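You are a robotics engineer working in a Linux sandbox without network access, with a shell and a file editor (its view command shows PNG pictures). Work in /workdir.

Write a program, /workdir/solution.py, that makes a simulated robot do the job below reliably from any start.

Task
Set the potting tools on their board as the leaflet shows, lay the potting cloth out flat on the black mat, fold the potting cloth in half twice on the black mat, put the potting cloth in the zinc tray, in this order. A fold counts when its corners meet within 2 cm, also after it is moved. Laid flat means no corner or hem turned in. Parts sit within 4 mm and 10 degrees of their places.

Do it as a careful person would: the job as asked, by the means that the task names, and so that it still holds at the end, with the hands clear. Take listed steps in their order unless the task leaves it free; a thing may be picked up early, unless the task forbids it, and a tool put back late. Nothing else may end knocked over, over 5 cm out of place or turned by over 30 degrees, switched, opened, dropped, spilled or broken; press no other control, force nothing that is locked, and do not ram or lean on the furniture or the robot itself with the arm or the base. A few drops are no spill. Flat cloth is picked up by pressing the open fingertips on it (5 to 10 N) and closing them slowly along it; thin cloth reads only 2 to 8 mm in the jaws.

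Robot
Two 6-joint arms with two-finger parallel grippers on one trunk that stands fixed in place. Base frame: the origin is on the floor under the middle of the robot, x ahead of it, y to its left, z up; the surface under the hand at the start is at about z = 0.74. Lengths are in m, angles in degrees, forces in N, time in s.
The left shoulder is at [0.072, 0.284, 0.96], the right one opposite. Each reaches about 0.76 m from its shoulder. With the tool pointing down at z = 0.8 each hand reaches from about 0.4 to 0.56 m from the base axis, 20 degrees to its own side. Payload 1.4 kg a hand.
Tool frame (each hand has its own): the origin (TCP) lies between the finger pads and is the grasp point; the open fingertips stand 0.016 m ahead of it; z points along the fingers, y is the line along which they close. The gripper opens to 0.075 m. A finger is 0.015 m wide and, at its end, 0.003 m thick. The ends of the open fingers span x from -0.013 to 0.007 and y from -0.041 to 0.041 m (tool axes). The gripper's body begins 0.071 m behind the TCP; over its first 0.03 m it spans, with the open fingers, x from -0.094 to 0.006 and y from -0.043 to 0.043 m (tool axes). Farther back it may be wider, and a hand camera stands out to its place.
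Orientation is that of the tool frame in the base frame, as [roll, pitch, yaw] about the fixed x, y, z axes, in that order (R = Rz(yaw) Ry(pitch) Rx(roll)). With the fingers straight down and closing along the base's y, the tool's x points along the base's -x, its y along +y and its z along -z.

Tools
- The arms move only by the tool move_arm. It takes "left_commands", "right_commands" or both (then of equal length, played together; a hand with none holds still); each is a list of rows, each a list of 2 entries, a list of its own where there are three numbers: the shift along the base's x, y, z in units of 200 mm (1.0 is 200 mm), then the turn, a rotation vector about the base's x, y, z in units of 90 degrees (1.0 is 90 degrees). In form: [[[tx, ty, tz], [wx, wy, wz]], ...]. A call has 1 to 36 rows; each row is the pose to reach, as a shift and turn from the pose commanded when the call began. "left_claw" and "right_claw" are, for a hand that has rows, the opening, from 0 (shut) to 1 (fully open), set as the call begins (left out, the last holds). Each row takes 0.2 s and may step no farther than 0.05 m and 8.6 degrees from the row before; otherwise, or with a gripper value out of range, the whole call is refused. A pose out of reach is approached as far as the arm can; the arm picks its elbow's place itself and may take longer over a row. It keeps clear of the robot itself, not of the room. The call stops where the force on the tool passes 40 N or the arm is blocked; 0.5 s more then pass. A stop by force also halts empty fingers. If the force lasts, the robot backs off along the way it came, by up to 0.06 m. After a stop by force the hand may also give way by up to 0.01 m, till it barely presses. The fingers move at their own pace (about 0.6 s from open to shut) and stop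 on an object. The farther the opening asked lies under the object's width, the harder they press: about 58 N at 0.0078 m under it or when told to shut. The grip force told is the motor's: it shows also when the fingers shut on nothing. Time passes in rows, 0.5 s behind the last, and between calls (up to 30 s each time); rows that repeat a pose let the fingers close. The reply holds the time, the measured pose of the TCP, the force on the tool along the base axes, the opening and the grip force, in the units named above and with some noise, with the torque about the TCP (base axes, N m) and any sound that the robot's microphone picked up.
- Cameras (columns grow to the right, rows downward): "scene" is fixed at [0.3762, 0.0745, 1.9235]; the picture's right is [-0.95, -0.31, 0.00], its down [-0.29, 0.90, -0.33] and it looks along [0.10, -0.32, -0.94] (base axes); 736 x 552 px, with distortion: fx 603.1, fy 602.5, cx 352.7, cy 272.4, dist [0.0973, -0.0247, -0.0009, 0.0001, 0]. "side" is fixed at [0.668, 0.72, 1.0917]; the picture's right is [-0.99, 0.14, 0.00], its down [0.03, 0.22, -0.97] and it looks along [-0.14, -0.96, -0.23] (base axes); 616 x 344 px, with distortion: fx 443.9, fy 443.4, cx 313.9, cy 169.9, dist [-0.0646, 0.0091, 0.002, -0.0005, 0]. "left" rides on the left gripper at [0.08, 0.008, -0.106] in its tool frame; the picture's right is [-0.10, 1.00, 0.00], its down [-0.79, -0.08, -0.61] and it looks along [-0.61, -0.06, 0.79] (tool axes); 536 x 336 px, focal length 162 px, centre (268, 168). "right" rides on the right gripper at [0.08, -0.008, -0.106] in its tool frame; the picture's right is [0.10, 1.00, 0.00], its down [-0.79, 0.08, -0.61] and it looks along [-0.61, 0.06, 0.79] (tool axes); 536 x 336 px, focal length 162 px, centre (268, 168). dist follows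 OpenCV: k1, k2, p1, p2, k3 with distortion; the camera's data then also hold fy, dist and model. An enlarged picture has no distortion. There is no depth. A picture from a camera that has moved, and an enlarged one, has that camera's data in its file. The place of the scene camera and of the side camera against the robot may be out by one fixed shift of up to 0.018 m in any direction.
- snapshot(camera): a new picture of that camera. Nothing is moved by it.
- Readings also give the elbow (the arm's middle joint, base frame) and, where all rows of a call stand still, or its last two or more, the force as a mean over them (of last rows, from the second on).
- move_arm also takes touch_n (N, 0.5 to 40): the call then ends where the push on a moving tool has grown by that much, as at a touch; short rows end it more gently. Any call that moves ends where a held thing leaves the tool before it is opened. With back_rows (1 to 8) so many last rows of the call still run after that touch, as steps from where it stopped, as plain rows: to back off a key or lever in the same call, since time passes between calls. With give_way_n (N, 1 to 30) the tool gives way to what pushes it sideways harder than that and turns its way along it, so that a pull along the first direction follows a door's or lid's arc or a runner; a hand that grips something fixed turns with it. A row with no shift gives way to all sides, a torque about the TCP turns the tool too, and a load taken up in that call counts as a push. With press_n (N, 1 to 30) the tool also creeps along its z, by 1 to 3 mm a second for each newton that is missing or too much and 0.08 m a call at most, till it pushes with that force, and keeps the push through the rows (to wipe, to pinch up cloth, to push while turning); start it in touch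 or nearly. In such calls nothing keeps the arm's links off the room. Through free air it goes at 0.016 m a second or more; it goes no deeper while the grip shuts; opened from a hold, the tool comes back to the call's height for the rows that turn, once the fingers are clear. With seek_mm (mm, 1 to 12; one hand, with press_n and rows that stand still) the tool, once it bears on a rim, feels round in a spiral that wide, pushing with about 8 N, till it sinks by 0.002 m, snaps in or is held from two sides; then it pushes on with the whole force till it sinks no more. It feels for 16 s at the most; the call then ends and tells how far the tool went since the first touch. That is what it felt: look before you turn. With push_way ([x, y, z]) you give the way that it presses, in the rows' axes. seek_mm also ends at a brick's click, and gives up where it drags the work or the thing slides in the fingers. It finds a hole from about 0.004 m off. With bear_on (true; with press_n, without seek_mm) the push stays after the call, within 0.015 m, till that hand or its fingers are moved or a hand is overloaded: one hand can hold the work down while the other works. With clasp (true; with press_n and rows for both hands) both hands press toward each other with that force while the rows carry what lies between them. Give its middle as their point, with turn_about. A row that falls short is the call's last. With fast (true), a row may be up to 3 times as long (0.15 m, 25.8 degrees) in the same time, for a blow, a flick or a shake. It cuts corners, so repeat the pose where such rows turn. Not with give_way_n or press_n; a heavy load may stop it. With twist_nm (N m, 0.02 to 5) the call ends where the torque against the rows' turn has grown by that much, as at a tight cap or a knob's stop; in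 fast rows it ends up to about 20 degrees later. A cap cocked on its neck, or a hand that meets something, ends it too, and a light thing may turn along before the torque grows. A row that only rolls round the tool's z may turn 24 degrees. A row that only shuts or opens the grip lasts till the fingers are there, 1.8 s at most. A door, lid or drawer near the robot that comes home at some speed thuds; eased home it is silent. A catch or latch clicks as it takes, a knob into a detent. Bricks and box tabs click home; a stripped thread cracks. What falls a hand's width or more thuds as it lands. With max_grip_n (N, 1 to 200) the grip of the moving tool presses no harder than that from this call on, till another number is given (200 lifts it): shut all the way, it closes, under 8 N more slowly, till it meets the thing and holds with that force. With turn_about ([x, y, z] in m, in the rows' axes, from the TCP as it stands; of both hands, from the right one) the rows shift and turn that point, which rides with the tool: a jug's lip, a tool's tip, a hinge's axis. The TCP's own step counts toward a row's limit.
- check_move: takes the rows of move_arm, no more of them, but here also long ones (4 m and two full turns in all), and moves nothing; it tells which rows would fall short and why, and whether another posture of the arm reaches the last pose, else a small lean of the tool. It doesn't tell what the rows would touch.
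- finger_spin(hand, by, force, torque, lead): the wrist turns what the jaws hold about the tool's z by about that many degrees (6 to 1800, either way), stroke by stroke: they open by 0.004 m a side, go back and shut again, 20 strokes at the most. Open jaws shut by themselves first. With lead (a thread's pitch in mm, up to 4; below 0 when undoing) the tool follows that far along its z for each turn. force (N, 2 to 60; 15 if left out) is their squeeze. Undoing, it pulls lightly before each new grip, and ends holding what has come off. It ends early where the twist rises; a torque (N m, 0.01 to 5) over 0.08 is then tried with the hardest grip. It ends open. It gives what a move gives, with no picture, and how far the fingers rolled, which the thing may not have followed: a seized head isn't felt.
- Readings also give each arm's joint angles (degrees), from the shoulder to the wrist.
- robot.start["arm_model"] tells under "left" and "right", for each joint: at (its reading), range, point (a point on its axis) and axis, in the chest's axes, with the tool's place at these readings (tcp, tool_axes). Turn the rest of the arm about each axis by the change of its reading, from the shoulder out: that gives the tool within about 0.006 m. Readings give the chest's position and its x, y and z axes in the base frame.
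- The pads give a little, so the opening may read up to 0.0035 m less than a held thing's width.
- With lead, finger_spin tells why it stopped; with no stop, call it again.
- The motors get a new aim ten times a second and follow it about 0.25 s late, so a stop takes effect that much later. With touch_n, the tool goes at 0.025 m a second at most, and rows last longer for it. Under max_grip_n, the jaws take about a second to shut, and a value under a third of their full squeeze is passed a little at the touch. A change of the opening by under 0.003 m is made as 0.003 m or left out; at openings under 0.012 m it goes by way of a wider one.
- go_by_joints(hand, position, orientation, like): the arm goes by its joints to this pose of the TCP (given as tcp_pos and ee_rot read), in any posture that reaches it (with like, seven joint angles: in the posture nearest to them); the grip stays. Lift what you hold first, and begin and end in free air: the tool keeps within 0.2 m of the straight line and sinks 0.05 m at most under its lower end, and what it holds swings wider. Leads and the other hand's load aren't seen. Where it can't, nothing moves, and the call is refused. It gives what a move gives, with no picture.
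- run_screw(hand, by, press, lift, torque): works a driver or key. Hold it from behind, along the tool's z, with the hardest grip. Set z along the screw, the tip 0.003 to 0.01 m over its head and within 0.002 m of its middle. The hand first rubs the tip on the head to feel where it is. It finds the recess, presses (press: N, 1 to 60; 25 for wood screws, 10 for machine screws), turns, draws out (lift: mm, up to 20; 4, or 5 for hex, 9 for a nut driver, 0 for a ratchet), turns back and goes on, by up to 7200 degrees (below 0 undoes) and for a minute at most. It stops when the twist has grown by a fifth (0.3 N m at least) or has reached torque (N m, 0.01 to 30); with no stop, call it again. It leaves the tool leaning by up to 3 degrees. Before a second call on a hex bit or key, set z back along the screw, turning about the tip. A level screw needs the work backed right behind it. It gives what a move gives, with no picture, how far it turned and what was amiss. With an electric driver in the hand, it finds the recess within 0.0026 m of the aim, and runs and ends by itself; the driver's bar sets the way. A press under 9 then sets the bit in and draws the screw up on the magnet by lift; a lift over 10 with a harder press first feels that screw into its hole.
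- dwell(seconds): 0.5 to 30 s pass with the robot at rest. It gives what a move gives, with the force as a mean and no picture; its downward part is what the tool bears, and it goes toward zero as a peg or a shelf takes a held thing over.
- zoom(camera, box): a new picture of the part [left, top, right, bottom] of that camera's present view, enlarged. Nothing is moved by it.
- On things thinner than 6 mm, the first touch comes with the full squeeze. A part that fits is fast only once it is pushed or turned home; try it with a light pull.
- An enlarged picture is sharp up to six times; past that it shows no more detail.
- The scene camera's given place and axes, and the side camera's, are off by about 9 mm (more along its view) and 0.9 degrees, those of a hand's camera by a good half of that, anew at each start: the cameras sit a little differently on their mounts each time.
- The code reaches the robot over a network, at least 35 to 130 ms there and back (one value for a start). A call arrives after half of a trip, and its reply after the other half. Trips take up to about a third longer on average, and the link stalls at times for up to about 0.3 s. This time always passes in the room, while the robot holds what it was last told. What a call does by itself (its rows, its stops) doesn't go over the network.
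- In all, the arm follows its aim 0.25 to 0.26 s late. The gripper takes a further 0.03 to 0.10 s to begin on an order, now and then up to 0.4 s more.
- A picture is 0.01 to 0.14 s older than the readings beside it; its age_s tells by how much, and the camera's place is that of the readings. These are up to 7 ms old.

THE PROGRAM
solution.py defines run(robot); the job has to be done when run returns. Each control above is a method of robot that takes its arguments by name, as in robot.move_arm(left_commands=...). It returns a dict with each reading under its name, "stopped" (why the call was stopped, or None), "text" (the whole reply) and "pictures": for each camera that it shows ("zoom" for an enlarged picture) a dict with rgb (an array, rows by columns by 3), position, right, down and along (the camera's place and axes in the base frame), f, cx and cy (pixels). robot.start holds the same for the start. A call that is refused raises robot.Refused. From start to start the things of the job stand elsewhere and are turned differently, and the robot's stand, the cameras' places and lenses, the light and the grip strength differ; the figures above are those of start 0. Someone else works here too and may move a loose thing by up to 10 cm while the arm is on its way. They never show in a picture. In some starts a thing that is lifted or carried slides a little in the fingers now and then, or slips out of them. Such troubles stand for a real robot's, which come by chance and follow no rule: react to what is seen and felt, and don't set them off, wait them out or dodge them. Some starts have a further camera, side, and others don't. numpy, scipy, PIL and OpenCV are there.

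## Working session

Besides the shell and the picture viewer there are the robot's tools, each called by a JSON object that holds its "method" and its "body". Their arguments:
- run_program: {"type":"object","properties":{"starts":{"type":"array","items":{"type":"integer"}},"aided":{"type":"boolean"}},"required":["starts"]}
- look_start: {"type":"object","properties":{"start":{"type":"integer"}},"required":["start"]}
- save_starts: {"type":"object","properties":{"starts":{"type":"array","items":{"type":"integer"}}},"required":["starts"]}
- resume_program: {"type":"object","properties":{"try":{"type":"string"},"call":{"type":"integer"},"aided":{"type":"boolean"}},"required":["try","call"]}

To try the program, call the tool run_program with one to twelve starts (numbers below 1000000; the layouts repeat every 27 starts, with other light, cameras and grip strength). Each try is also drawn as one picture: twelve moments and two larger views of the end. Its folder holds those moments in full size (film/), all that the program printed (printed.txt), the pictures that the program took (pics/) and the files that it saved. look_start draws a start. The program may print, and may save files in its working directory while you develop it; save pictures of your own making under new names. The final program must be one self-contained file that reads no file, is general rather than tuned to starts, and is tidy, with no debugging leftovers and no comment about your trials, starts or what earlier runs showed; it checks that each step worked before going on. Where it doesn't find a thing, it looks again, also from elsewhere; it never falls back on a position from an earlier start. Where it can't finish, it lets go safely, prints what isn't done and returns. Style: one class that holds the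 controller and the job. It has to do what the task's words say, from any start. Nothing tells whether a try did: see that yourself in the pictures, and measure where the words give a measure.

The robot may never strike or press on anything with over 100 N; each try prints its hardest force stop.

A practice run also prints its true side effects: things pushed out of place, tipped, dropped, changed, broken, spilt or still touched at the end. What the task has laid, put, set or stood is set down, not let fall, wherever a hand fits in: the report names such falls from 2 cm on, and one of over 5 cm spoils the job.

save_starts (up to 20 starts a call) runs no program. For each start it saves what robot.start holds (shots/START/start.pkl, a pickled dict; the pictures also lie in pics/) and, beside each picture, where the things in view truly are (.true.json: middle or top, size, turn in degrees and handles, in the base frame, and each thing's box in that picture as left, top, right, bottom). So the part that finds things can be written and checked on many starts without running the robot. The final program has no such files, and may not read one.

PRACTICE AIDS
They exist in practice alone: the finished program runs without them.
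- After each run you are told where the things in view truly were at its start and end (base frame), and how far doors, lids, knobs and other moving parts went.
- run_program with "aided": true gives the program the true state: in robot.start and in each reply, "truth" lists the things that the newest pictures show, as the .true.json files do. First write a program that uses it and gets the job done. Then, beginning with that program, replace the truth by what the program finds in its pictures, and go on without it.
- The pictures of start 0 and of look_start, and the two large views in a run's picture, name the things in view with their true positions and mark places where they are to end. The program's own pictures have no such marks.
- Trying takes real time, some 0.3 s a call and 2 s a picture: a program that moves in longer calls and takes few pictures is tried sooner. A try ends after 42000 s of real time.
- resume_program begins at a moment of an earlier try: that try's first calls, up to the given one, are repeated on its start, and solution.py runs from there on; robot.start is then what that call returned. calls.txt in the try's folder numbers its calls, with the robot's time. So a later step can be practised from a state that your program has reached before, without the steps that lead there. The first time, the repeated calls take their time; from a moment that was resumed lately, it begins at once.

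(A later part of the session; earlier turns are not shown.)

```bash
cd /workdir && cat src/f_items.py; sed -n 1,30p src/b_vision.py
```

```text
# ---------------------------------------------------------------- the potting tools

def lathed(profile, sides=32):
    """Corner points of a body turned about z; the profile lists heights and radii in mm."""
    angles = (np.arange(sides) + 0.5) * 2 * math.pi / sides
    return np.array([[r * math.cos(a), r * math.sin(a), z] for z, r in profile for a in angles]) / 1000


def lying(points):
    return points[:, [2, 0, 1]]


def flat_head(outline, thick):
    """Corner points of a tool's head from half of its outline, in mm."""
    return np.array([[x, s * y, z * thick / 2] for x, y in outline for s in (1, -1) for z in (1, -1)]) / 1000


def spout_turned(cam, T):
    """A bottle's pose turned to where its spout shows as a dark line; in doubt it keeps its heading or the opposite one."""
    angles = np.radians(np.arange(0, 360, 3))
    turns = np.array([slid(T, [0, 0, a]) for a in angles])
    middle = project(cam, placed(turns, np.linspace(SPOUT[:6].mean(0), SPOUT[6:].mean(0), 8)[2:] - BOTTLE_GRIP * UP))
    across = np.diff(middle[:, [0, -1]], axis=1)[..., ::-1] * [1, -1]
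    across *= 0.0042 * cam.f[0] / norm(apply(T, SPOUT[0] - BOTTLE_GRIP * UP) - cam.T[:3, 3]) / (np.linalg.norm(across, axis=2, keepdims=True) + 1e-9)
    line, *sides = (np.log(sample(cam.image, middle + s * across).mean(2) + 8) for s in (0, 1, -1))
    scores = ndimage.gaussian_filter1d(np.clip(np.minimum(*sides) - line, 0, 0.8).mean(1), 1.5, mode="wrap")
    return turns[(scores + np.exp(-(np.sin(angles) / 0.1) ** 2) * (0.17 + 0.03 * np.cos(angles))).argmax()]


def head_turned(cam, T):
    """A tool's pose turned end for end if its shaft shows at the other end of the handle."""
    def streaks(P):
        strip = apply(P, box_grid((0.051, 0), (0.008, 0.012), 0.001)).reshape(17, -1, 3)
        return np.abs(np.diff(np.log(sample(cam.image, project(cam, strip)).mean((0, 2)) + 8))).sum()

    return max(T, slid(T, [0, 0, math.pi]), key=streaks)


def kit_item(name, seat, parts, **traits):
    """A thing made of convex (colour, points) parts; the first is the one by which it is found."""
    item = NS(name=name, seat=pose(p=seat), parts=[NS(colour=c, points=p) for c, p in parts], solids=[], **traits)
    points = []
    for part in item.parts:
        low, high = part.points.min(0), part.points.max(0)
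        half = (high - low) / 2
        radius = half[:2].min() * item.upright
        item.solids.append(solid(pose(p=low + half), half - [radius, radius, 0], radius))
        lattice = np.array(list(itertools.product(*(np.linspace(a, b, math.ceil((b - a) / 0.02) + 1) for a, b in zip(low, high)))))
        points.append(lattice - np.maximum(distance_to(item.solids[-1], lattice), 0)[:, None]
                      * np.array([unit((p - low - half) * [1, 1, 0]) for p in lattice]))
    item.bulk = np.concatenate(points)
    return item


def upright(name, well, parts, grip_height, width, force, pointed=lambda cam, T: T):
    """A round thing; its frame lies on its axis, at the height where it is gripped."""
    grasps = [pose(R, 0.003 * R[:, 0]) for yaw in np.radians(np.arange(0, 360, 15))
              for R in (hand_axes(yaw, lean) for lean in np.radians([-26, -14, 0, 12, 24, 33, 42, 52]))]
    parts = [(colour, points - grip_height * UP) for colour, points in parts]
    return kit_item(name, [*well, grip_height - WELL_DEPTH], parts, upright=True, rest=grip_height, width=width, force=force,
                    opening=width + 0.014, sway=0.17, grasps=np.array(grasps), tilts=np.eye(4)[None], pointed=pointed)


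def hand_tool(name, tag, head, head_colour="grey+black"):
    """A tool with an eight-sided handle; its frame lies in the middle of that, with x toward its head."""
    grasps = [pose(R, [0.008, 0, -GRIP_DEPTH + abs(R[2, 0]) * 0.006] - R @ FINGERTIP) for yaw in (0, math.pi)
              for R in (hand_axes(yaw, lean) for lean in np.radians(np.arange(-24, 41, 8)))]
    parts = [("pale" if tag == "white" else tag, lying(lathed([(-39, 7), (-36, 9.74), (36, 9.74), (39, 7)], 8)))]
    parts += [(head_colour, head[0])] + [(None, points) for points in head[1:]]
    tilts = [pose(turn([a, 0, 0]), 0.011 * abs(a) * UP) for a in np.radians([0, -7, 7, -13, 13, -18, 18])]
    return kit_item(name, [SLOT_X, TAGS[tag] + 0.001, 0.009 - SLOT_DEPTH], parts, upright=False, rest=0.009, width=0.018, force=25,
                    opening=0.029, sway=0.42, grasps=np.array(grasps), tilts=np.array(tilts), pointed=head_turned)


def shaft(end):
    return lying(lathed([(41, 1.9), (end, 1.9)], 8))


WELL_DEPTH, SLOT_DEPTH, SLOT_X = 0.012, 0.006, -0.040
BOTTLE_GRIP, GRIP_DEPTH = 0.061, 0.0055
SPOUT = np.vstack([lying(lathed([(1, 2)], 6)) + [0, 0, 0.1145], lying(lathed([(19, 1.8)], 6)) + [0, 0, 0.1235]])
# In the order of the leaflet's steps.
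KIT = [
    upright("air blower", (0.041, 0.136), [
        ("orange", lathed([(13, 17), (18, 20.3), (23, 22.5), (30, 24.2), (39, 24.6), (48, 24.0), (55, 21.5), (73, 7.3)])),
        ("black", lathed([(0, 17.5), (13, 17.5)])), ("black", lathed([(73, 7.3), (82, 3)], 12)),
        ("black", lathed([(82, 3), (111, 1.7)], 8))], 0.046, 0.049, 10),
    upright("squeeze bottle", (-0.043, 0.136), [
        ("grey", lathed([(0, 19.5), (2.5, 21), (64, 21), (80, 11)])), ("black", lathed([(80, 11), (91, 11), (97, 3)], 16)),
        ("black", lathed([(97, 2), (112, 2)], 6)), ("black", SPOUT)], BOTTLE_GRIP, 0.042, 10, spout_turned),
    upright("twine spool", (0.041, 0.066), [
        ("tan", lathed([(45, 19), (50, 19)])), ("tan", lathed([(5, 17.7), (45, 17.7)])), ("tan", lathed([(0, 19), (5, 19)]))],
        0.036, 0.036, 16),
    upright("powder tub", (-0.043, 0.066), [
        ("green", lathed([(36.3, 25), (46, 25), (47, 24)])), ("green+grey", lathed([(0, 23), (2, 23.8), (36.3, 24.2)]))],
        0.036, 0.05, 14),
    hand_tool("white fork", "white", [shaft(72), flat_head([(72, 7), (107, 7)], 2)]),
    hand_tool("purple dibber", "purple", [shaft(90), shaft(103)]),
    hand_tool("blue brush", "blue", [flat_head([(62, 8), (99, 11), (102, 0)], 5), flat_head([(39, 8), (62, 8)], 6)], "wood+tan"),
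    hand_tool("yellow rake", "yellow", [shaft(74), flat_head([(74, 13), (104, 13)], 18) + [0, 0, 0.003]]),
    hand_tool("red spade", "red", [shaft(59), flat_head([(60, 11), (106, 11)], 3)]),
]


def convex_outline(cam, T, part):
    """The part's corner points that make its outline in this camera, in order, and their pixels."""
    pixels = project(cam, apply(T, part.points)).astype(np.float32)
    hull = cv2.convexHull(pixels, returnPoints=False)[:, 0]
    return part.points[hull], pixels[hull]


def silhouette(cam, T, item, step=0.0025):
    """The stretches of an item's coloured parts' outlines that its other parts leave in view."""
    eye = apply(inverse(T), cam.T[:3, 3])
    outlines = [convex_outline(cam, T, part) for part in item.parts]
    edges = []
    for part, (corners, _) in zip(item.parts, outlines):
        if part.colour is None:
            continue
        sides = np.roll(corners, -1, 0) - corners
        lengths = np.linalg.norm(np.cross(sides, unit(corners[0] - eye)), axis=1) + 1e-9
        at = np.arange(step / 2, lengths.sum(), step)
        k = np.searchsorted(lengths.cumsum(), at)
        points = corners[k] + sides[k] * (1 - (lengths.cumsum()[k] - at) / lengths[k])[:, None]
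        tangents, normals = sides[k] / np.linalg.norm(sides[k], axis=1)[:, None], np.cross(sides[k], points - eye)
        normals /= (np.linalg.norm(normals, axis=1) * np.sign(((points - part.points.mean(0)) * normals).sum(1)))[:, None]
        beside, shown = project(cam, apply(T, points + 0.0008 * normals)), np.ones(len(points), bool)
        for other, (_, hull) in zip(item.parts, outlines):
            in_front = norm(other.points.mean(0) - eye) < norm(part.points.mean(0) - eye)
            if other is not part and (in_front or (other.colour or "-")[:5] == part.colour[:5]):
                shown &= [cv2.pointPolygonTest(hull, tuple(u), False) < 0 for u in beside.tolist()]
        edges.append(edge(points[shown], normals[shown], part.colour, tangents=tangents[shown]))
    return [e for e in edges if len(e.points)]


def outline_scores(cam, edges, poses, depth):
    """How well an outline shows at each of the poses, judged at this depth on either side of it."""
    total, weight = np.zeros(len(poses)), 1e-9
    for e in edges:
        image, rarity = likeness(cam, e.inside), np.exp(4 * (e.normals @ e.normals.T - 1)).sum(1) ** -0.8
        rarity *= math.sqrt(len(rarity)) / rarity.sum() * (1 if e is edges[0] else 0.6)
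        weight += rarity.sum()
        for i in range(0, len(poses), 8000):
            inner, outer = (project(cam, placed(poses[i:i + 8000], e.points + s * depth * e.normals)) for s in (-1, 1))
            total[i:i + 8000] += stands_out(*(sample(m, side) for m in (image, cam.image) for side in (inner, outer))) @ rarity
    return total / weight


def poses_round(T, axes, ranges, steps):
    """A lattice of poses round one: turns about its origin, then shifts, along the axes."""
    counts = [round(r / s) if s else 0 for r, s in zip(ranges, steps)]
    v = np.array(list(itertools.product(*(range(-n, n + 1) for n in counts)))) * steps
    poses = np.tile(T, (len(v), 1, 1))
    poses[:, :3, :3] = Rotation.from_rotvec(v[:, :3] @ axes.T).as_matrix() @ T[:3, :3]
    poses[:, :3, 3] += v[:, 3:] @ axes.T
    return poses


def match_item(cam, item, poses, steps, axes=np.eye(3), doubt=lambda poses: 0.0):
    """The pose where an item's outline shows best, less the doubt about it, sought in a lattice with these steps and refined."""
    steps, scores, best = np.array(steps), np.zeros(len(poses)), []
    kinds = np.unique(poses[:, :3, :3].round(1).reshape(-1, 9), axis=0, return_inverse=True)[1].ravel()
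    for kind in range(kinds.max() + 1):
        alike = poses[kinds == kind]
        scores[kinds == kind] = outline_scores(cam, silhouette(cam, alike[len(alike) // 2], item, 0.007), alike, 0.6 * steps[3])
    scores -= doubt(poses)
    while len(best) < 8 and scores.max() > -9:
        best.append(poses[scores.argmax()])
        scores[np.linalg.norm(poses[:, :3, 3] - best[-1][:3, 3], axis=1) < steps[3] * (0.5 + 0.5 * len(best))] = -9
    for steps in (steps / 2, steps / 4):
        trials = np.array([poses_round(T, axes, steps, steps) for T in best])
        scores = np.array([outline_scores(cam, silhouette(cam, T, item, 0.004), t, max(0.001, 0.7 * steps[3])) - doubt(t)
                           for T, t in zip(best, trials)])
        best = trials[np.arange(len(best)), scores.argmax(1)]
    return best[scores.max(1).argmax()]


def fit_item(cam, item, T, spread, axes=np.eye(3), start=None):
    """Fits an item's pose to a picture; the spread is of its turn and shift from T along the axes. Quality runs from 0 to 1."""
    def moved(v):
        return nudged(T, np.r_[axes @ v[:3], axes @ v[3:]])

    def views(v):
        return [(cam, moved(v), lambda: silhouette(cam, moved(v), item), None)]

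    scale = 0.001 * cam.f[0] / apply(inverse(cam.T), T[:3, 3])[2]
    start = None if start is None else (pose_change(T, start)[::-1] @ axes).ravel()
    fit = fit_outlines(views, spread, [math.ceil(r * scale) for r in (1.6, 1, 0.6)], start, max(0.8, 0.4 * scale))
    fit.pose = moved(fit.v)
    fit.quality = (fit.share + outline_scores(cam, silhouette(cam, fit.pose, item), fit.pose[None], 0.0015)[0]) / 2
    return fit


def spot_item(cam, item, T, spread, axes=np.eye(3)):
    """Seeks and fits an item round a pose; the spread is of its turn and shift along the axes."""
    def doubt(poses):
        turns = Rotation.from_matrix(poses[:, :3, :3] @ T[:3, :3].T).as_rotvec()
        return 0.02 * ((np.hstack([turns @ axes, (poses[:, :3, 3] - T[:3, 3]) @ axes]) / spread) ** 2).sum(1)

    spread, steps = np.array(spread), np.repeat([0.09, 0.003], 3)
    steps[spread < 0.4 * steps] = 0
    found = match_item(cam, item, poses_round(T, axes, 2.7 * spread, steps), steps, axes, doubt)
    return max((fit_item(cam, item, T, spread, axes, start) for start in (found, T)), key=lambda f: f.quality - doubt(f.pose[None])[0])


def squashed(item, closing, gap):
    """An item as it looks when jaws that close along this axis of its own have pressed it to their gap."""
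    main, by = item.parts[0], min(0.0, (gap + 0.001) / item.width - 1)
    main = NS(colour=main.colour, points=main.points + by * np.outer(main.points @ closing, closing))
    return NS(**{**vars(item), "parts": [main] + item.parts[1:]})


def pale_bar(cam, poses):
    """How clearly a handle shows at each of the poses that is lighter or warmer than the ground on all its sides."""
    if "warmth" not in cam.maps:
        cam.maps["warmth"] = cv2.blur(cam.tones[..., 2] + 2 * (cam.tones[..., 0] - cam.tones[..., 1]), (3, 3))
    axis, scores = box_grid((0, 0), (0.03, 0), 0.01), []
    ends = np.array([[-0.047, 0, 0], [0.048, 0.008, 0], [0.048, -0.008, 0]])
    for i in range(0, len(poses), 8000):
        top, *round_it = (project(cam, placed(poses[i:i + 8000], points)) for points in (axis + 0.005 * UP, axis + [0, 0.015, 0], axis - [0, 0.015, 0], ends))
        inner, left, right, beyond = (sample(cam.maps["warmth"], pixels) for pixels in (top, *round_it))
        sides = (np.clip((inner - np.maximum(left, right)) / 0.12, 0, 1) * sample(likeness(cam, "pale"), top)).mean(1)
        scores.append(sides * (0.4 + 0.6 * np.clip((inner[:, [0, -1, -1]] - beyond) / 0.12, 0, 1).mean(1)))
    return np.concatenate(scores)


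def fit_from_afar(cam, item, T):
    """Fits an item that stands level at about this pose, and tells which way it points."""
    spread = np.array([1e-4, 1e-4, 1e-4 if item.upright else 0.05, 0.003, 0.003, 1e-4])
    fit = fit_item(cam, item, item.pointed(cam, fit_item(cam, item, T, spread).pose), spread)
    if item.parts[0].colour == "pale":
        fit.quality = 0.6 * fit.quality + 0.4 * pale_bar(cam, fit.pose[None])[0]
    return fit


def seek_item(cam, item, places, known=np.eye(4)):
    """Seeks an item over the places (n x 3) where it may be; gives its fit, or None. A round one keeps its known heading."""
    colour = item.parts[0].colour
    places = places[sample(likeness(cam, colour), project(cam, places + item.parts[0].points.mean(0))[None])[0] > 0.4] if len(places) else places
    if not len(places):
        return None
    poses = level_poses(places, heading(known[:, 0]) + np.radians([0] if item.upright else np.arange(-90, 90, 7.5)))
    groups = [poses]
    if colour == "pale":
        groups, poses = [], poses[np.argsort(-pale_bar(cam, poses))[:600]]
        while len(poses) and len(groups) < 4:
            near = np.linalg.norm(poses[:, :3, 3] - poses[0, :3, 3], axis=1) < 0.035
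            groups, poses = groups + [poses[near][:12]], poses[~near]
    steps = [0, 0, 0.14 * (not item.upright), 0.004, 0.004, 0]
    return max((fit_from_afar(cam, item, match_item(cam, item, group, steps)) for group in groups), key=lambda fit: fit.quality)


STAND_OFF, LIFT_Z = pose(p=[0, 0, -0.07]), TABLE_Z + 0.04
# How far out and up a carried item may leave its direct, low way.
DETOURS = np.array(sorted(itertools.product(np.arange(-7, 6) * 0.035, np.arange(6) * 0.027), key=norm))


def balls_at(points, radius):
    return np.column_stack([points, np.full(len(points), radius)])


def cheapest_route(costs, detours):
    """Which detour to take at each step, from none to none, by their costs (steps x detours); and the total."""
    change = np.linalg.norm(detours[:, None] - detours, axis=2)
    change = 3 * change + 100 * (change > 0.066)
    totals, backs = costs[0] + 100 * (np.arange(len(detours)) > 0), []
    for row in costs[1:]:
        backs.append((totals + change).argmin(1))
        totals = (totals + change).min(1) + row
    route = [0]
    for back in backs[::-1]:
        route.insert(0, back[route[0]])
    return route, float(totals[0])


# ---------------------------------------------------------------- colours and outlines

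TABLE_GREEN = np.array([105.0, 128.0, 110.0])
# Ranges of log(red / green), log(blue / green) and log(green), with the softness of the first two.
COLOURS = {
    "table": ((-0.32, -0.09), (-0.30, -0.04), (3.6, 9.0), 0.06),
    "mat": ((-0.05, 0.13), (-0.06, 0.16), (3.3, 4.72), 0.05),
    "zinc": ((-0.04, 0.12), (-0.08, 0.12), (4.55, 9.0), 0.05),
    "white": ((-0.07, 0.14), (-0.15, 0.10), (5.05, 9.0), 0.05),
    "pale": ((-0.10, 0.18), (-0.22, 0.12), (4.6, 9.0), 0.06),
    "grey": ((-0.10, 0.18), (-0.22, 0.14), (3.7, 9.0), 0.06),
    "wood": ((0.17, 0.48), (-0.45, -0.09), (3.6, 5.15), 0.06),
    "red": ((0.65, 2.2), (-0.42, 0.20), (2.6, 5.1), 0.15),
    "orange": ((0.40, 1.3), (-2.2, -0.55), (3.0, 9.0), 0.15),
    "yellow": ((-0.10, 0.36), (-2.5, -0.55), (3.6, 9.0), 0.12),
    "green": ((-2.0, -0.33), (-1.6, -0.28), (2.8, 9.0), 0.1),
    "blue": ((-1.4, -0.1), (0.2, 1.1), (3.2, 9.0), 0.12),
    "purple": ((0.22, 0.9), (0.42, 1.4), (3.0, 9.0), 0.15),
    "tan": ((0.11, 0.42), (-0.75, -0.24), (3.0, 9.0), 0.06),
    "black": ((-0.18, 0.25), (-0.25, 0.25), (0.0, 4.3), 0.1),
    "cloth": ((0.03, 0.55), (-0.55, -0.10), (3.7, 9.0), 0.05),
}


def colour_gain(rgb):
    """Per-channel gain that brings the table's green to its usual value, or None where too little table shows."""
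    f = cv2.blur(rgb.astype(np.float32), (3, 3))
    red, green, blue = f.transpose(2, 0, 1)
```

```bash
cd /workdir && grep -n -A14 "MOVE squeeze" runs/035_start7/dev.txt | grep -v "stay\|seek\|board share\|tray score" | cut -c1-210 | head -34; echo; grep -n "MOVE\|=====\|LOST\|\[stop" runs/035_start22/dev.txt | cut -c1-130 | awk 'NR>9' | head -48
```

```text
57:MOVE squeeze bottle right relay cost 2.3 lean 12 h 0.840 to [0.33 0.04] t 178
58-   look right 0.77 0.71 [-3.7 -3.4  0.1] err [-2  4  1] 3 tilt 0
59-   grip right 0.0413 [[-0.7, 0.8, -0.6], [-0.0, -0.2, -0.1]]
60-   in hand 0.79 0.79 [[-1.9, -0.0, -0.8], [-0.4, -0.2, -0.0]] err [-5  5  5] 3 tilt 1
61-   above [[0.5, 2.3, 1.1], [0.4, -0.1, 0.1]]
62-   down [[1.3, 0.2, 3.2], [0.2, -0.1, -0.2]] [0.0, 0.9, 5.9]
63:MOVE squeeze bottle left seat cost 0.2 lean -0 h 0.841 to [0.38 0.5 ] t 209
64-   look left 0.79 0.74 [ 3.7 -0.4  3.2] err [-4  6  3] 3 tilt 0
65-   grip left 0.0408 [[0.4, 0.3, -1.5], [-0.3, 0.1, -0.1]]
66-   in hand 0.86 0.79 [[-1.5, 0.4, -0.8], [-0.0, -1.2, -0.0]] err [-11   8   3] 3 tilt 2
67-   seat 0.88 404 [0.2 0.3 0.2 0.5 4.8 1. ] sd [0.4 0.6 0.9]
68-   [stop] 149 stopped in row 1 (left hand): the held thing left the tool; the comman
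69-   above [[0.1, -0.7, -1.0], [0.2, 0.1, -0.2]]
70-   down [[0.2, 2.4, -3.5], [0.2, -0.0, 0.1]] [-0.6, -0.5, 1.1]
71-   seat 0.90 428 [ 0.3  0.2 -0.3  1.3  4.1  1.7] sd [0.4 0.6 0.9]
72-   sits 0.01 0.01 [[-1.7, 0.3, 0.1], [0.0, 0.0, -0.0]] TRUE [-514.6  733.9 -790.8] 4 tilt 90
73-===== squeeze bottle False TRUE [-514.6  733.9 -790.8] 4 tilt 90
--
95:MOVE squeeze bottle None t 252
--
117:MOVE squeeze bottle None t 252
--
139:MOVE squeeze bottle None t 252
--
161:MOVE squeeze bottle None t 252
--
183:MOVE squeeze bottle None t 252
--
205:MOVE squeeze bottle None t 252
--
227:MOVE squeeze bottle None t 252

139:MOVE squeeze bottle right relay cost 4.0 lean 24 h 0.867 to [0.34 0.05] t 126
145:MOVE squeeze bottle left seat cost 1.0 lean 24 h 0.867 to [0.52 0.6 ] t 166
154:===== squeeze bottle True TRUE [ 0.9  1.8 -0.8] -0 tilt 0
166:MOVE twine spool left seat cost 2.6 lean 42 h 0.868 to [0.59 0.51] t 206
169:===== twine spool False TRUE [  31.9 -736.    -2.8] 6 tilt 0
181:MOVE twine spool right relay cost 3.7 lean -14 h 0.817 to [ 0.34 -0.04] t 226
187:MOVE twine spool left seat cost 1.4 lean 24 h 0.842 to [0.59 0.51] t 252
196:===== twine spool True TRUE [ 0.3 -0.1  0.2] 3 tilt 0
208:MOVE powder tub right relay cost 4.1 lean -0 h 0.816 to [0.34 0.14] t 295
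214:MOVE powder tub left seat cost 0.9 lean 33 h 0.814 to [0.5  0.53] t 327
223:===== powder tub True TRUE [ 0.1  1.2 -0.3] 1 tilt 0
235:MOVE white fork right relay cost 5.0 lean -0 h 0.799 to [ 0.34 -0.04] t 365
242:MOVE white fork left seat cost 2.9 lean 8 h 0.854 to [0.49 0.48] t 397
252:===== white fork True TRUE [1.9 0.3 0.2] -0 tilt 0
264:MOVE purple dibber right relay cost 4.4 lean 8 h 0.800 to [0.34 0.11] t 439
271:MOVE purple dibber left seat cost 1.6 lean -0 h 0.827 to [0.48 0.44] t 473
281:===== purple dibber True TRUE [ 1.7 -1.7  0.2] -0 tilt 0
293:MOVE blue brush right relay cost 5.9 lean -0 h 0.826 to [ 0.34 -0.04] t 515
300:MOVE blue brush left seat cost 2.1 lean 8 h 0.854 to [0.47 0.4 ] t 550
310:===== blue brush True TRUE [0.2 0.  0.2] -1 tilt 0
322:MOVE yellow rake right relay cost 4.2 lean 8 h 0.800 to [ 0.34 -0.01] t 590
329:MOVE yellow rake left seat cost 1.9 lean -0 h 0.853 to [0.46 0.36] t 623
339:===== yellow rake True TRUE [ 1.6 -0.3  0.2] -0 tilt 0
351:MOVE red spade right relay cost 4.5 lean -0 h 0.826 to [ 0.34 -0.01] t 667
358:MOVE red spade left seat cost 1.8 lean -0 h 0.853 to [0.45 0.32] t 702
362:   [stop] 483 stopped in row 17 (left hand): the held thing left the tool; the comma
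363:   LOST 0.0
364:===== red spade False TRUE [  4.3 -85.1 -14.8] -24 tilt 90
376:MOVE red spade left seat cost 1.1 lean -0 h 0.800 to [0.45 0.32] t 734
386:===== red spade True TRUE [-1.2 -0.7 -1.8] 1 tilt 90
```

```bash
cd /workdir && sed -n 358,400p runs/035_start22/dev.txt | grep -v "stay [^r]" | cut -c1-210; grep -n "^END\|RETURN\|shove\|haul\|^BOARD" runs/035_start{7,9,22}/dev.txt | cut -c6-260 | grep -v "END [a-z]"; grep -c "held thing left" runs/*/dev.txt | grep -v ":0"; python -c "
import json,glob
f=glob.glob('shots/22/*scene*.true.json')+glob.glob('shots/22/pics/*scene*.true.json')
d=json.load(open(f[0]));d=d if isinstance(d,list) else d.get('things',d)
for t in d:
    if 'spade' in t['name'] or 'board' in t['name'] or 'bottle' in t['name']: print(t)
"
```

```text
MOVE red spade left seat cost 1.8 lean -0 h 0.853 to [0.45 0.32] t 702
   look left 0.95 0.89 [-3.  -5.7  0.1] err [-3  3  0] 0 tilt 0
   floor 3.2 of 10.5 [-1.3, 0.2, 7.4]
   grip left 0.0173 [[0.8, 0.4, -0.8], [-0.1, -0.1, -0.1]]
   [stop] 483 stopped in row 17 (left hand): the held thing left the tool; the comma
   LOST 0.0
===== red spade False TRUE [  4.3 -85.1 -14.8] -24 tilt 90
   board share 0.95 [ 0.1 -0.1]
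   tray score 1.97 [0. 0.]
   seek red spade 0.81 0.74 err [0 3 1] 0 tilt 90
MOVE red spade left seat cost 1.1 lean -0 h 0.800 to [0.45 0.32] t 734
   look left 0.93 0.89 [-5.3  2.2  0.3] err [-5  6  1] 1 tilt 90
   floor 4.2 of 10.5 [-0.1, -0.8, 5.3]
   grip left 0.0173 [[-0.0, -0.8, -1.8], [-0.0, -0.1, 0.2]]
   in hand 0.94 0.80 [[-1.1, -0.2, 0.7], [0.0, 0.5, -0.2]] err [-6  3  0] 0 tilt 91
   seat 0.96 103 [ 0.1  0.1  0.  -4.7  1.2 -0.6] sd [2.  0.7 1.1]
   above [[-0.4, 0.4, -0.3], [-0.2, -0.2, 0.2]]
   down [[-1.1, -0.6, 2.8], [0.0, 0.1, 0.4]] [-1.5, 0.8, 5.0]
   seat 0.97 144 [ 0.1  0.1  0.2 -4.3  0.4 -0.4] sd [1.4 0.6 1.2]
   sits 0.94 0.80 [[-0.1, -0.4, 1.3], [0.6, -0.1, 0.5]] TRUE [-1.2 -0.7 -1.8] 1 tilt 90
===== red spade True TRUE [-1.2 -0.7 -1.8] 1 tilt 90
   board share 0.90 [ 0.  -0.1]
   tray score 1.97 [-7.5  2.5]
   stay red spade 0.75 [-1.  1. -0.] 1 err [-1  4  2] 1 tilt 90
TOOLS False t 764
END air blower TRUE [ 245.  -755.1   -2.8] 6 tilt 0
END squeeze bottle TRUE [ 0.9  1.8 -0.8] -0 tilt 0
035_start7/dev.txt:13:BOARD ([513.0, 440.0], 73.0)
035_start7/dev.txt:14:   shove left [15. 61.  0.] cost 0.2 lean 22 share 0.89 139
035_start7/dev.txt:15:   haul left [18. 73.  0.] miss 2.4 [-0.5 -0.3  0.1 -0.8  2.7 -0.5] [-5.3, -3.3, 1.4]
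035_start7/dev.txt:18:BOARD ([532.0, 493.0], 71.0) intr 0.027 [-0.018 -0.053  0.   ]
035_start7/dev.txt:1046:   shove left [ -9. -26.   0.] cost 1.0 lean 32 share 0.86 126
035_start7/dev.txt:1047:   haul left [-12. -37.   0.] miss 2.8 [ 1.7  0.1  0.4  4.1 -2.1 -0.1] [3.4, 6.4, -1.2]
035_start7/dev.txt:1050:   shove left [32. 31.  0.] cost 0.8 lean 27 share 0.35 49
035_start7/dev.txt:1053:   shove left [17. 17.  0.] cost 0.8 lean 27 share 0.28 37
035_start7/dev.txt:1056:   shove left [39. 38.  0.] cost 0.8 lean 23 share 0.31 40
035_start7/dev.txt:1059:   shove left [19. 23.  0.] cost 1.1 lean 27 share 0.33 45
035_start7/dev.txt:1062:RETURN True ([522.0, 462.0], 72.0) ([474.0, -309.0], -16.0)
035_start7/dev.txt:1063:END ['[ 4.3 -0.4 -0.8] -4 tilt 1', '[-466.7  743.5 -790.8] 3 tilt 90', '[ 3.1 -1.2  0.2] -14 tilt 1', '[ 2.7 -0.2  0.7] -2 tilt 1', '[ 3.6 -0.2  0.2] 0 tilt 1', '[ 2.7 -0.1  0.2] 0 tilt 1', '[2.3 0.7 0.2] 0 tilt 1', '[ 1.9 -0.1  0.
035_start9/dev.txt:14:BOARD ([521.0, 430.0], 169.0)
035_start9/dev.txt:15:   shove left [-14. 100.   0.] cost 0.3 lean 23 share 0.97 380
035_start9/dev.txt:16:   haul left [-15. 111.   0.] miss 1.6 [-0.7  0.1 -0.3  0.3  1.5 -0.5] [3.8, -4.2, -0.5]
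035_start9/dev.txt:19:   shove left [-4. 25.  0.] cost 0.3 lean 23 share 0.96 377
035_start9/dev.txt:20:   haul left [-5. 37.  0.] miss 4.6 [-0.5 -0.2  0.5 -0.1  2.  -0. ] [1.0, -2.9, 1.6]
035_start9/dev.txt:23:BOARD ([527.0, 541.0], 175.0) intr 0.017 [-0.005 -0.111 -0.   ]
035_start9/dev.txt:425:   shove left [  23. -105.    0.] cost 1.8 lean 38 share 0.86 143
035_start9/dev.txt:426:   haul left [  26. -116.    0.] miss 2.0 [ 2.3  2.   0.5  6.4 -2.4 -0.6] [-2.7, 7.0, 7.7]
035_start9/dev.txt:429:RETURN False ([540.0, 442.0], 176.0) ([482.0, -306.0], -17.0)
035_start9/dev.txt:430:END ['[ 1.8 -2.7  2.2] -1 tilt 0', '[ 1.5 -1.6  2.2] -1 tilt 0', '[ 1.6 -0.9  1.2] -5 tilt 0', '[ 1.4 -1.7  1.7] -1 tilt 0', '[ 2.4 -3.2  0.2] -0 tilt 0', '[ 2.2 -2.5  0.2] -0 tilt 0', '[-0.5 -2.3  0.2] -1 tilt 0', '[-0.7 -2.8 -0.8]
035_start22/dev.txt:13:BOARD ([507.0, 335.0], -18.0)
035_start22/dev.txt:14:   shove left [ 15. 122.   0.] cost 0.2 lean 23 share 0.98 311
035_start22/dev.txt:15:   haul left [ 17. 134.   0.] miss 2.3 [-0.9  0.1 -0.2  0.3  1.8 -0.2] [2.7, -3.5, -0.9]
035_start22/dev.txt:18:BOARD ([532.0, 451.0], -15.0) intr 0.016 [-0.024 -0.116 -0.   ]
035_start22/dev.txt:411:   haul right [0. 0. 8.] miss 1.7 [ 0.2 -0.  -1.   1.7  0.  -0.1] [3.0, 0.8, -4.8]
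035_start22/dev.txt:412:   haul right [-16. -89.  -0.] miss 2.8 [ 0.7  0.2 -1.7  1.7  1.1  0.7] [1.9, 0.2, -5.0]
035_start22/dev.txt:508:   haul right [0. 0. 8.] miss 2.0 [-0.  -0.5 -0.1  0.6 -0.1 -0. ] [0.7, 0.4, -4.7]
035_start22/dev.txt:509:   haul right [15. 90.  0.] miss 1.6 [-0.2 -0.6 -0.4 -0.2  0.3  0.1] [-2.7, -1.2, -3.9]
035_start22/dev.txt:512:   shove left [   4. -114.    0.] cost 1.5 lean 38 share 0.91 164
035_start22/dev.txt:513:   haul left [   5. -126.    0.] miss 13.0 [ 0.6  1.4  0.8  4.7  1.1 -0.8] [0.3, 0.4, 5.5]
035_start22/dev.txt:516:RETURN True ([531.0, 324.0], -18.0) ([523.0, -288.0], -10.0)
035_start22/dev.txt:517:END ['[ 238.4 -620.4   -1.8] 8 tilt 1', '[ 1.4  1.9 -0.8] -0 tilt 0', '[0.3 1.  0.2] 4 tilt 0', '[ 0.8  2.3 -0.3] 1 tilt 0', '[2.  1.4 0.2] -0 tilt 0', '[ 1.8 -0.4  1.2] -0 tilt 0', '[1.3 0.4 1.2] -0 tilt 0', '[2.9 0.2 1.2] -0 tilt
runs/017_start1/dev.txt:4
runs/018_start1/dev.txt:1
runs/019_start1/dev.txt:1
runs/022_start1/dev.txt:1
runs/022_start13/dev.txt:2
runs/022_start16/dev.txt:3
runs/022_start17/dev.txt:2
runs/022_start2/dev.txt:2
runs/022_start23/dev.txt:1
runs/022_start5/dev.txt:5
runs/025_start2/dev.txt:1
runs/026_start2/dev.txt:4
runs/033_start3/dev.txt:1
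runs/033_start7/dev.txt:1
runs/035_start22/dev.txt:1
runs/035_start7/dev.txt:2
runs/035_start9/dev.txt:2
{'name': 'tool board', 'centre': [0.507, 0.335, 0.752], 'size': [0.184, 0.35, 0.02], 'yaw': -18.0, 'tilt': 0, 'foot_top_z': [0.74, 0.763], 'box': [119, 269, 284, 362]}
{'name': 'red mini spade', 'centre': [0.571, -0.34, 0.754], 'size': [0.145, 0.022, 0.018], 'yaw': 81.0, 'tilt': 0, 'foot_top_z': [0.744, 0.763], 'box': [438, 177, 499, 196]}
{'name': 'squeeze bottle', 'centre': [0.575, -0.209, 0.809], 'size': [0.042, 0.042, 0.126], 'yaw': -9.0, 'tilt': 0, 'foot_top_z': [0.746, 0.872], 'box': [407, 175, 429, 214]}
```

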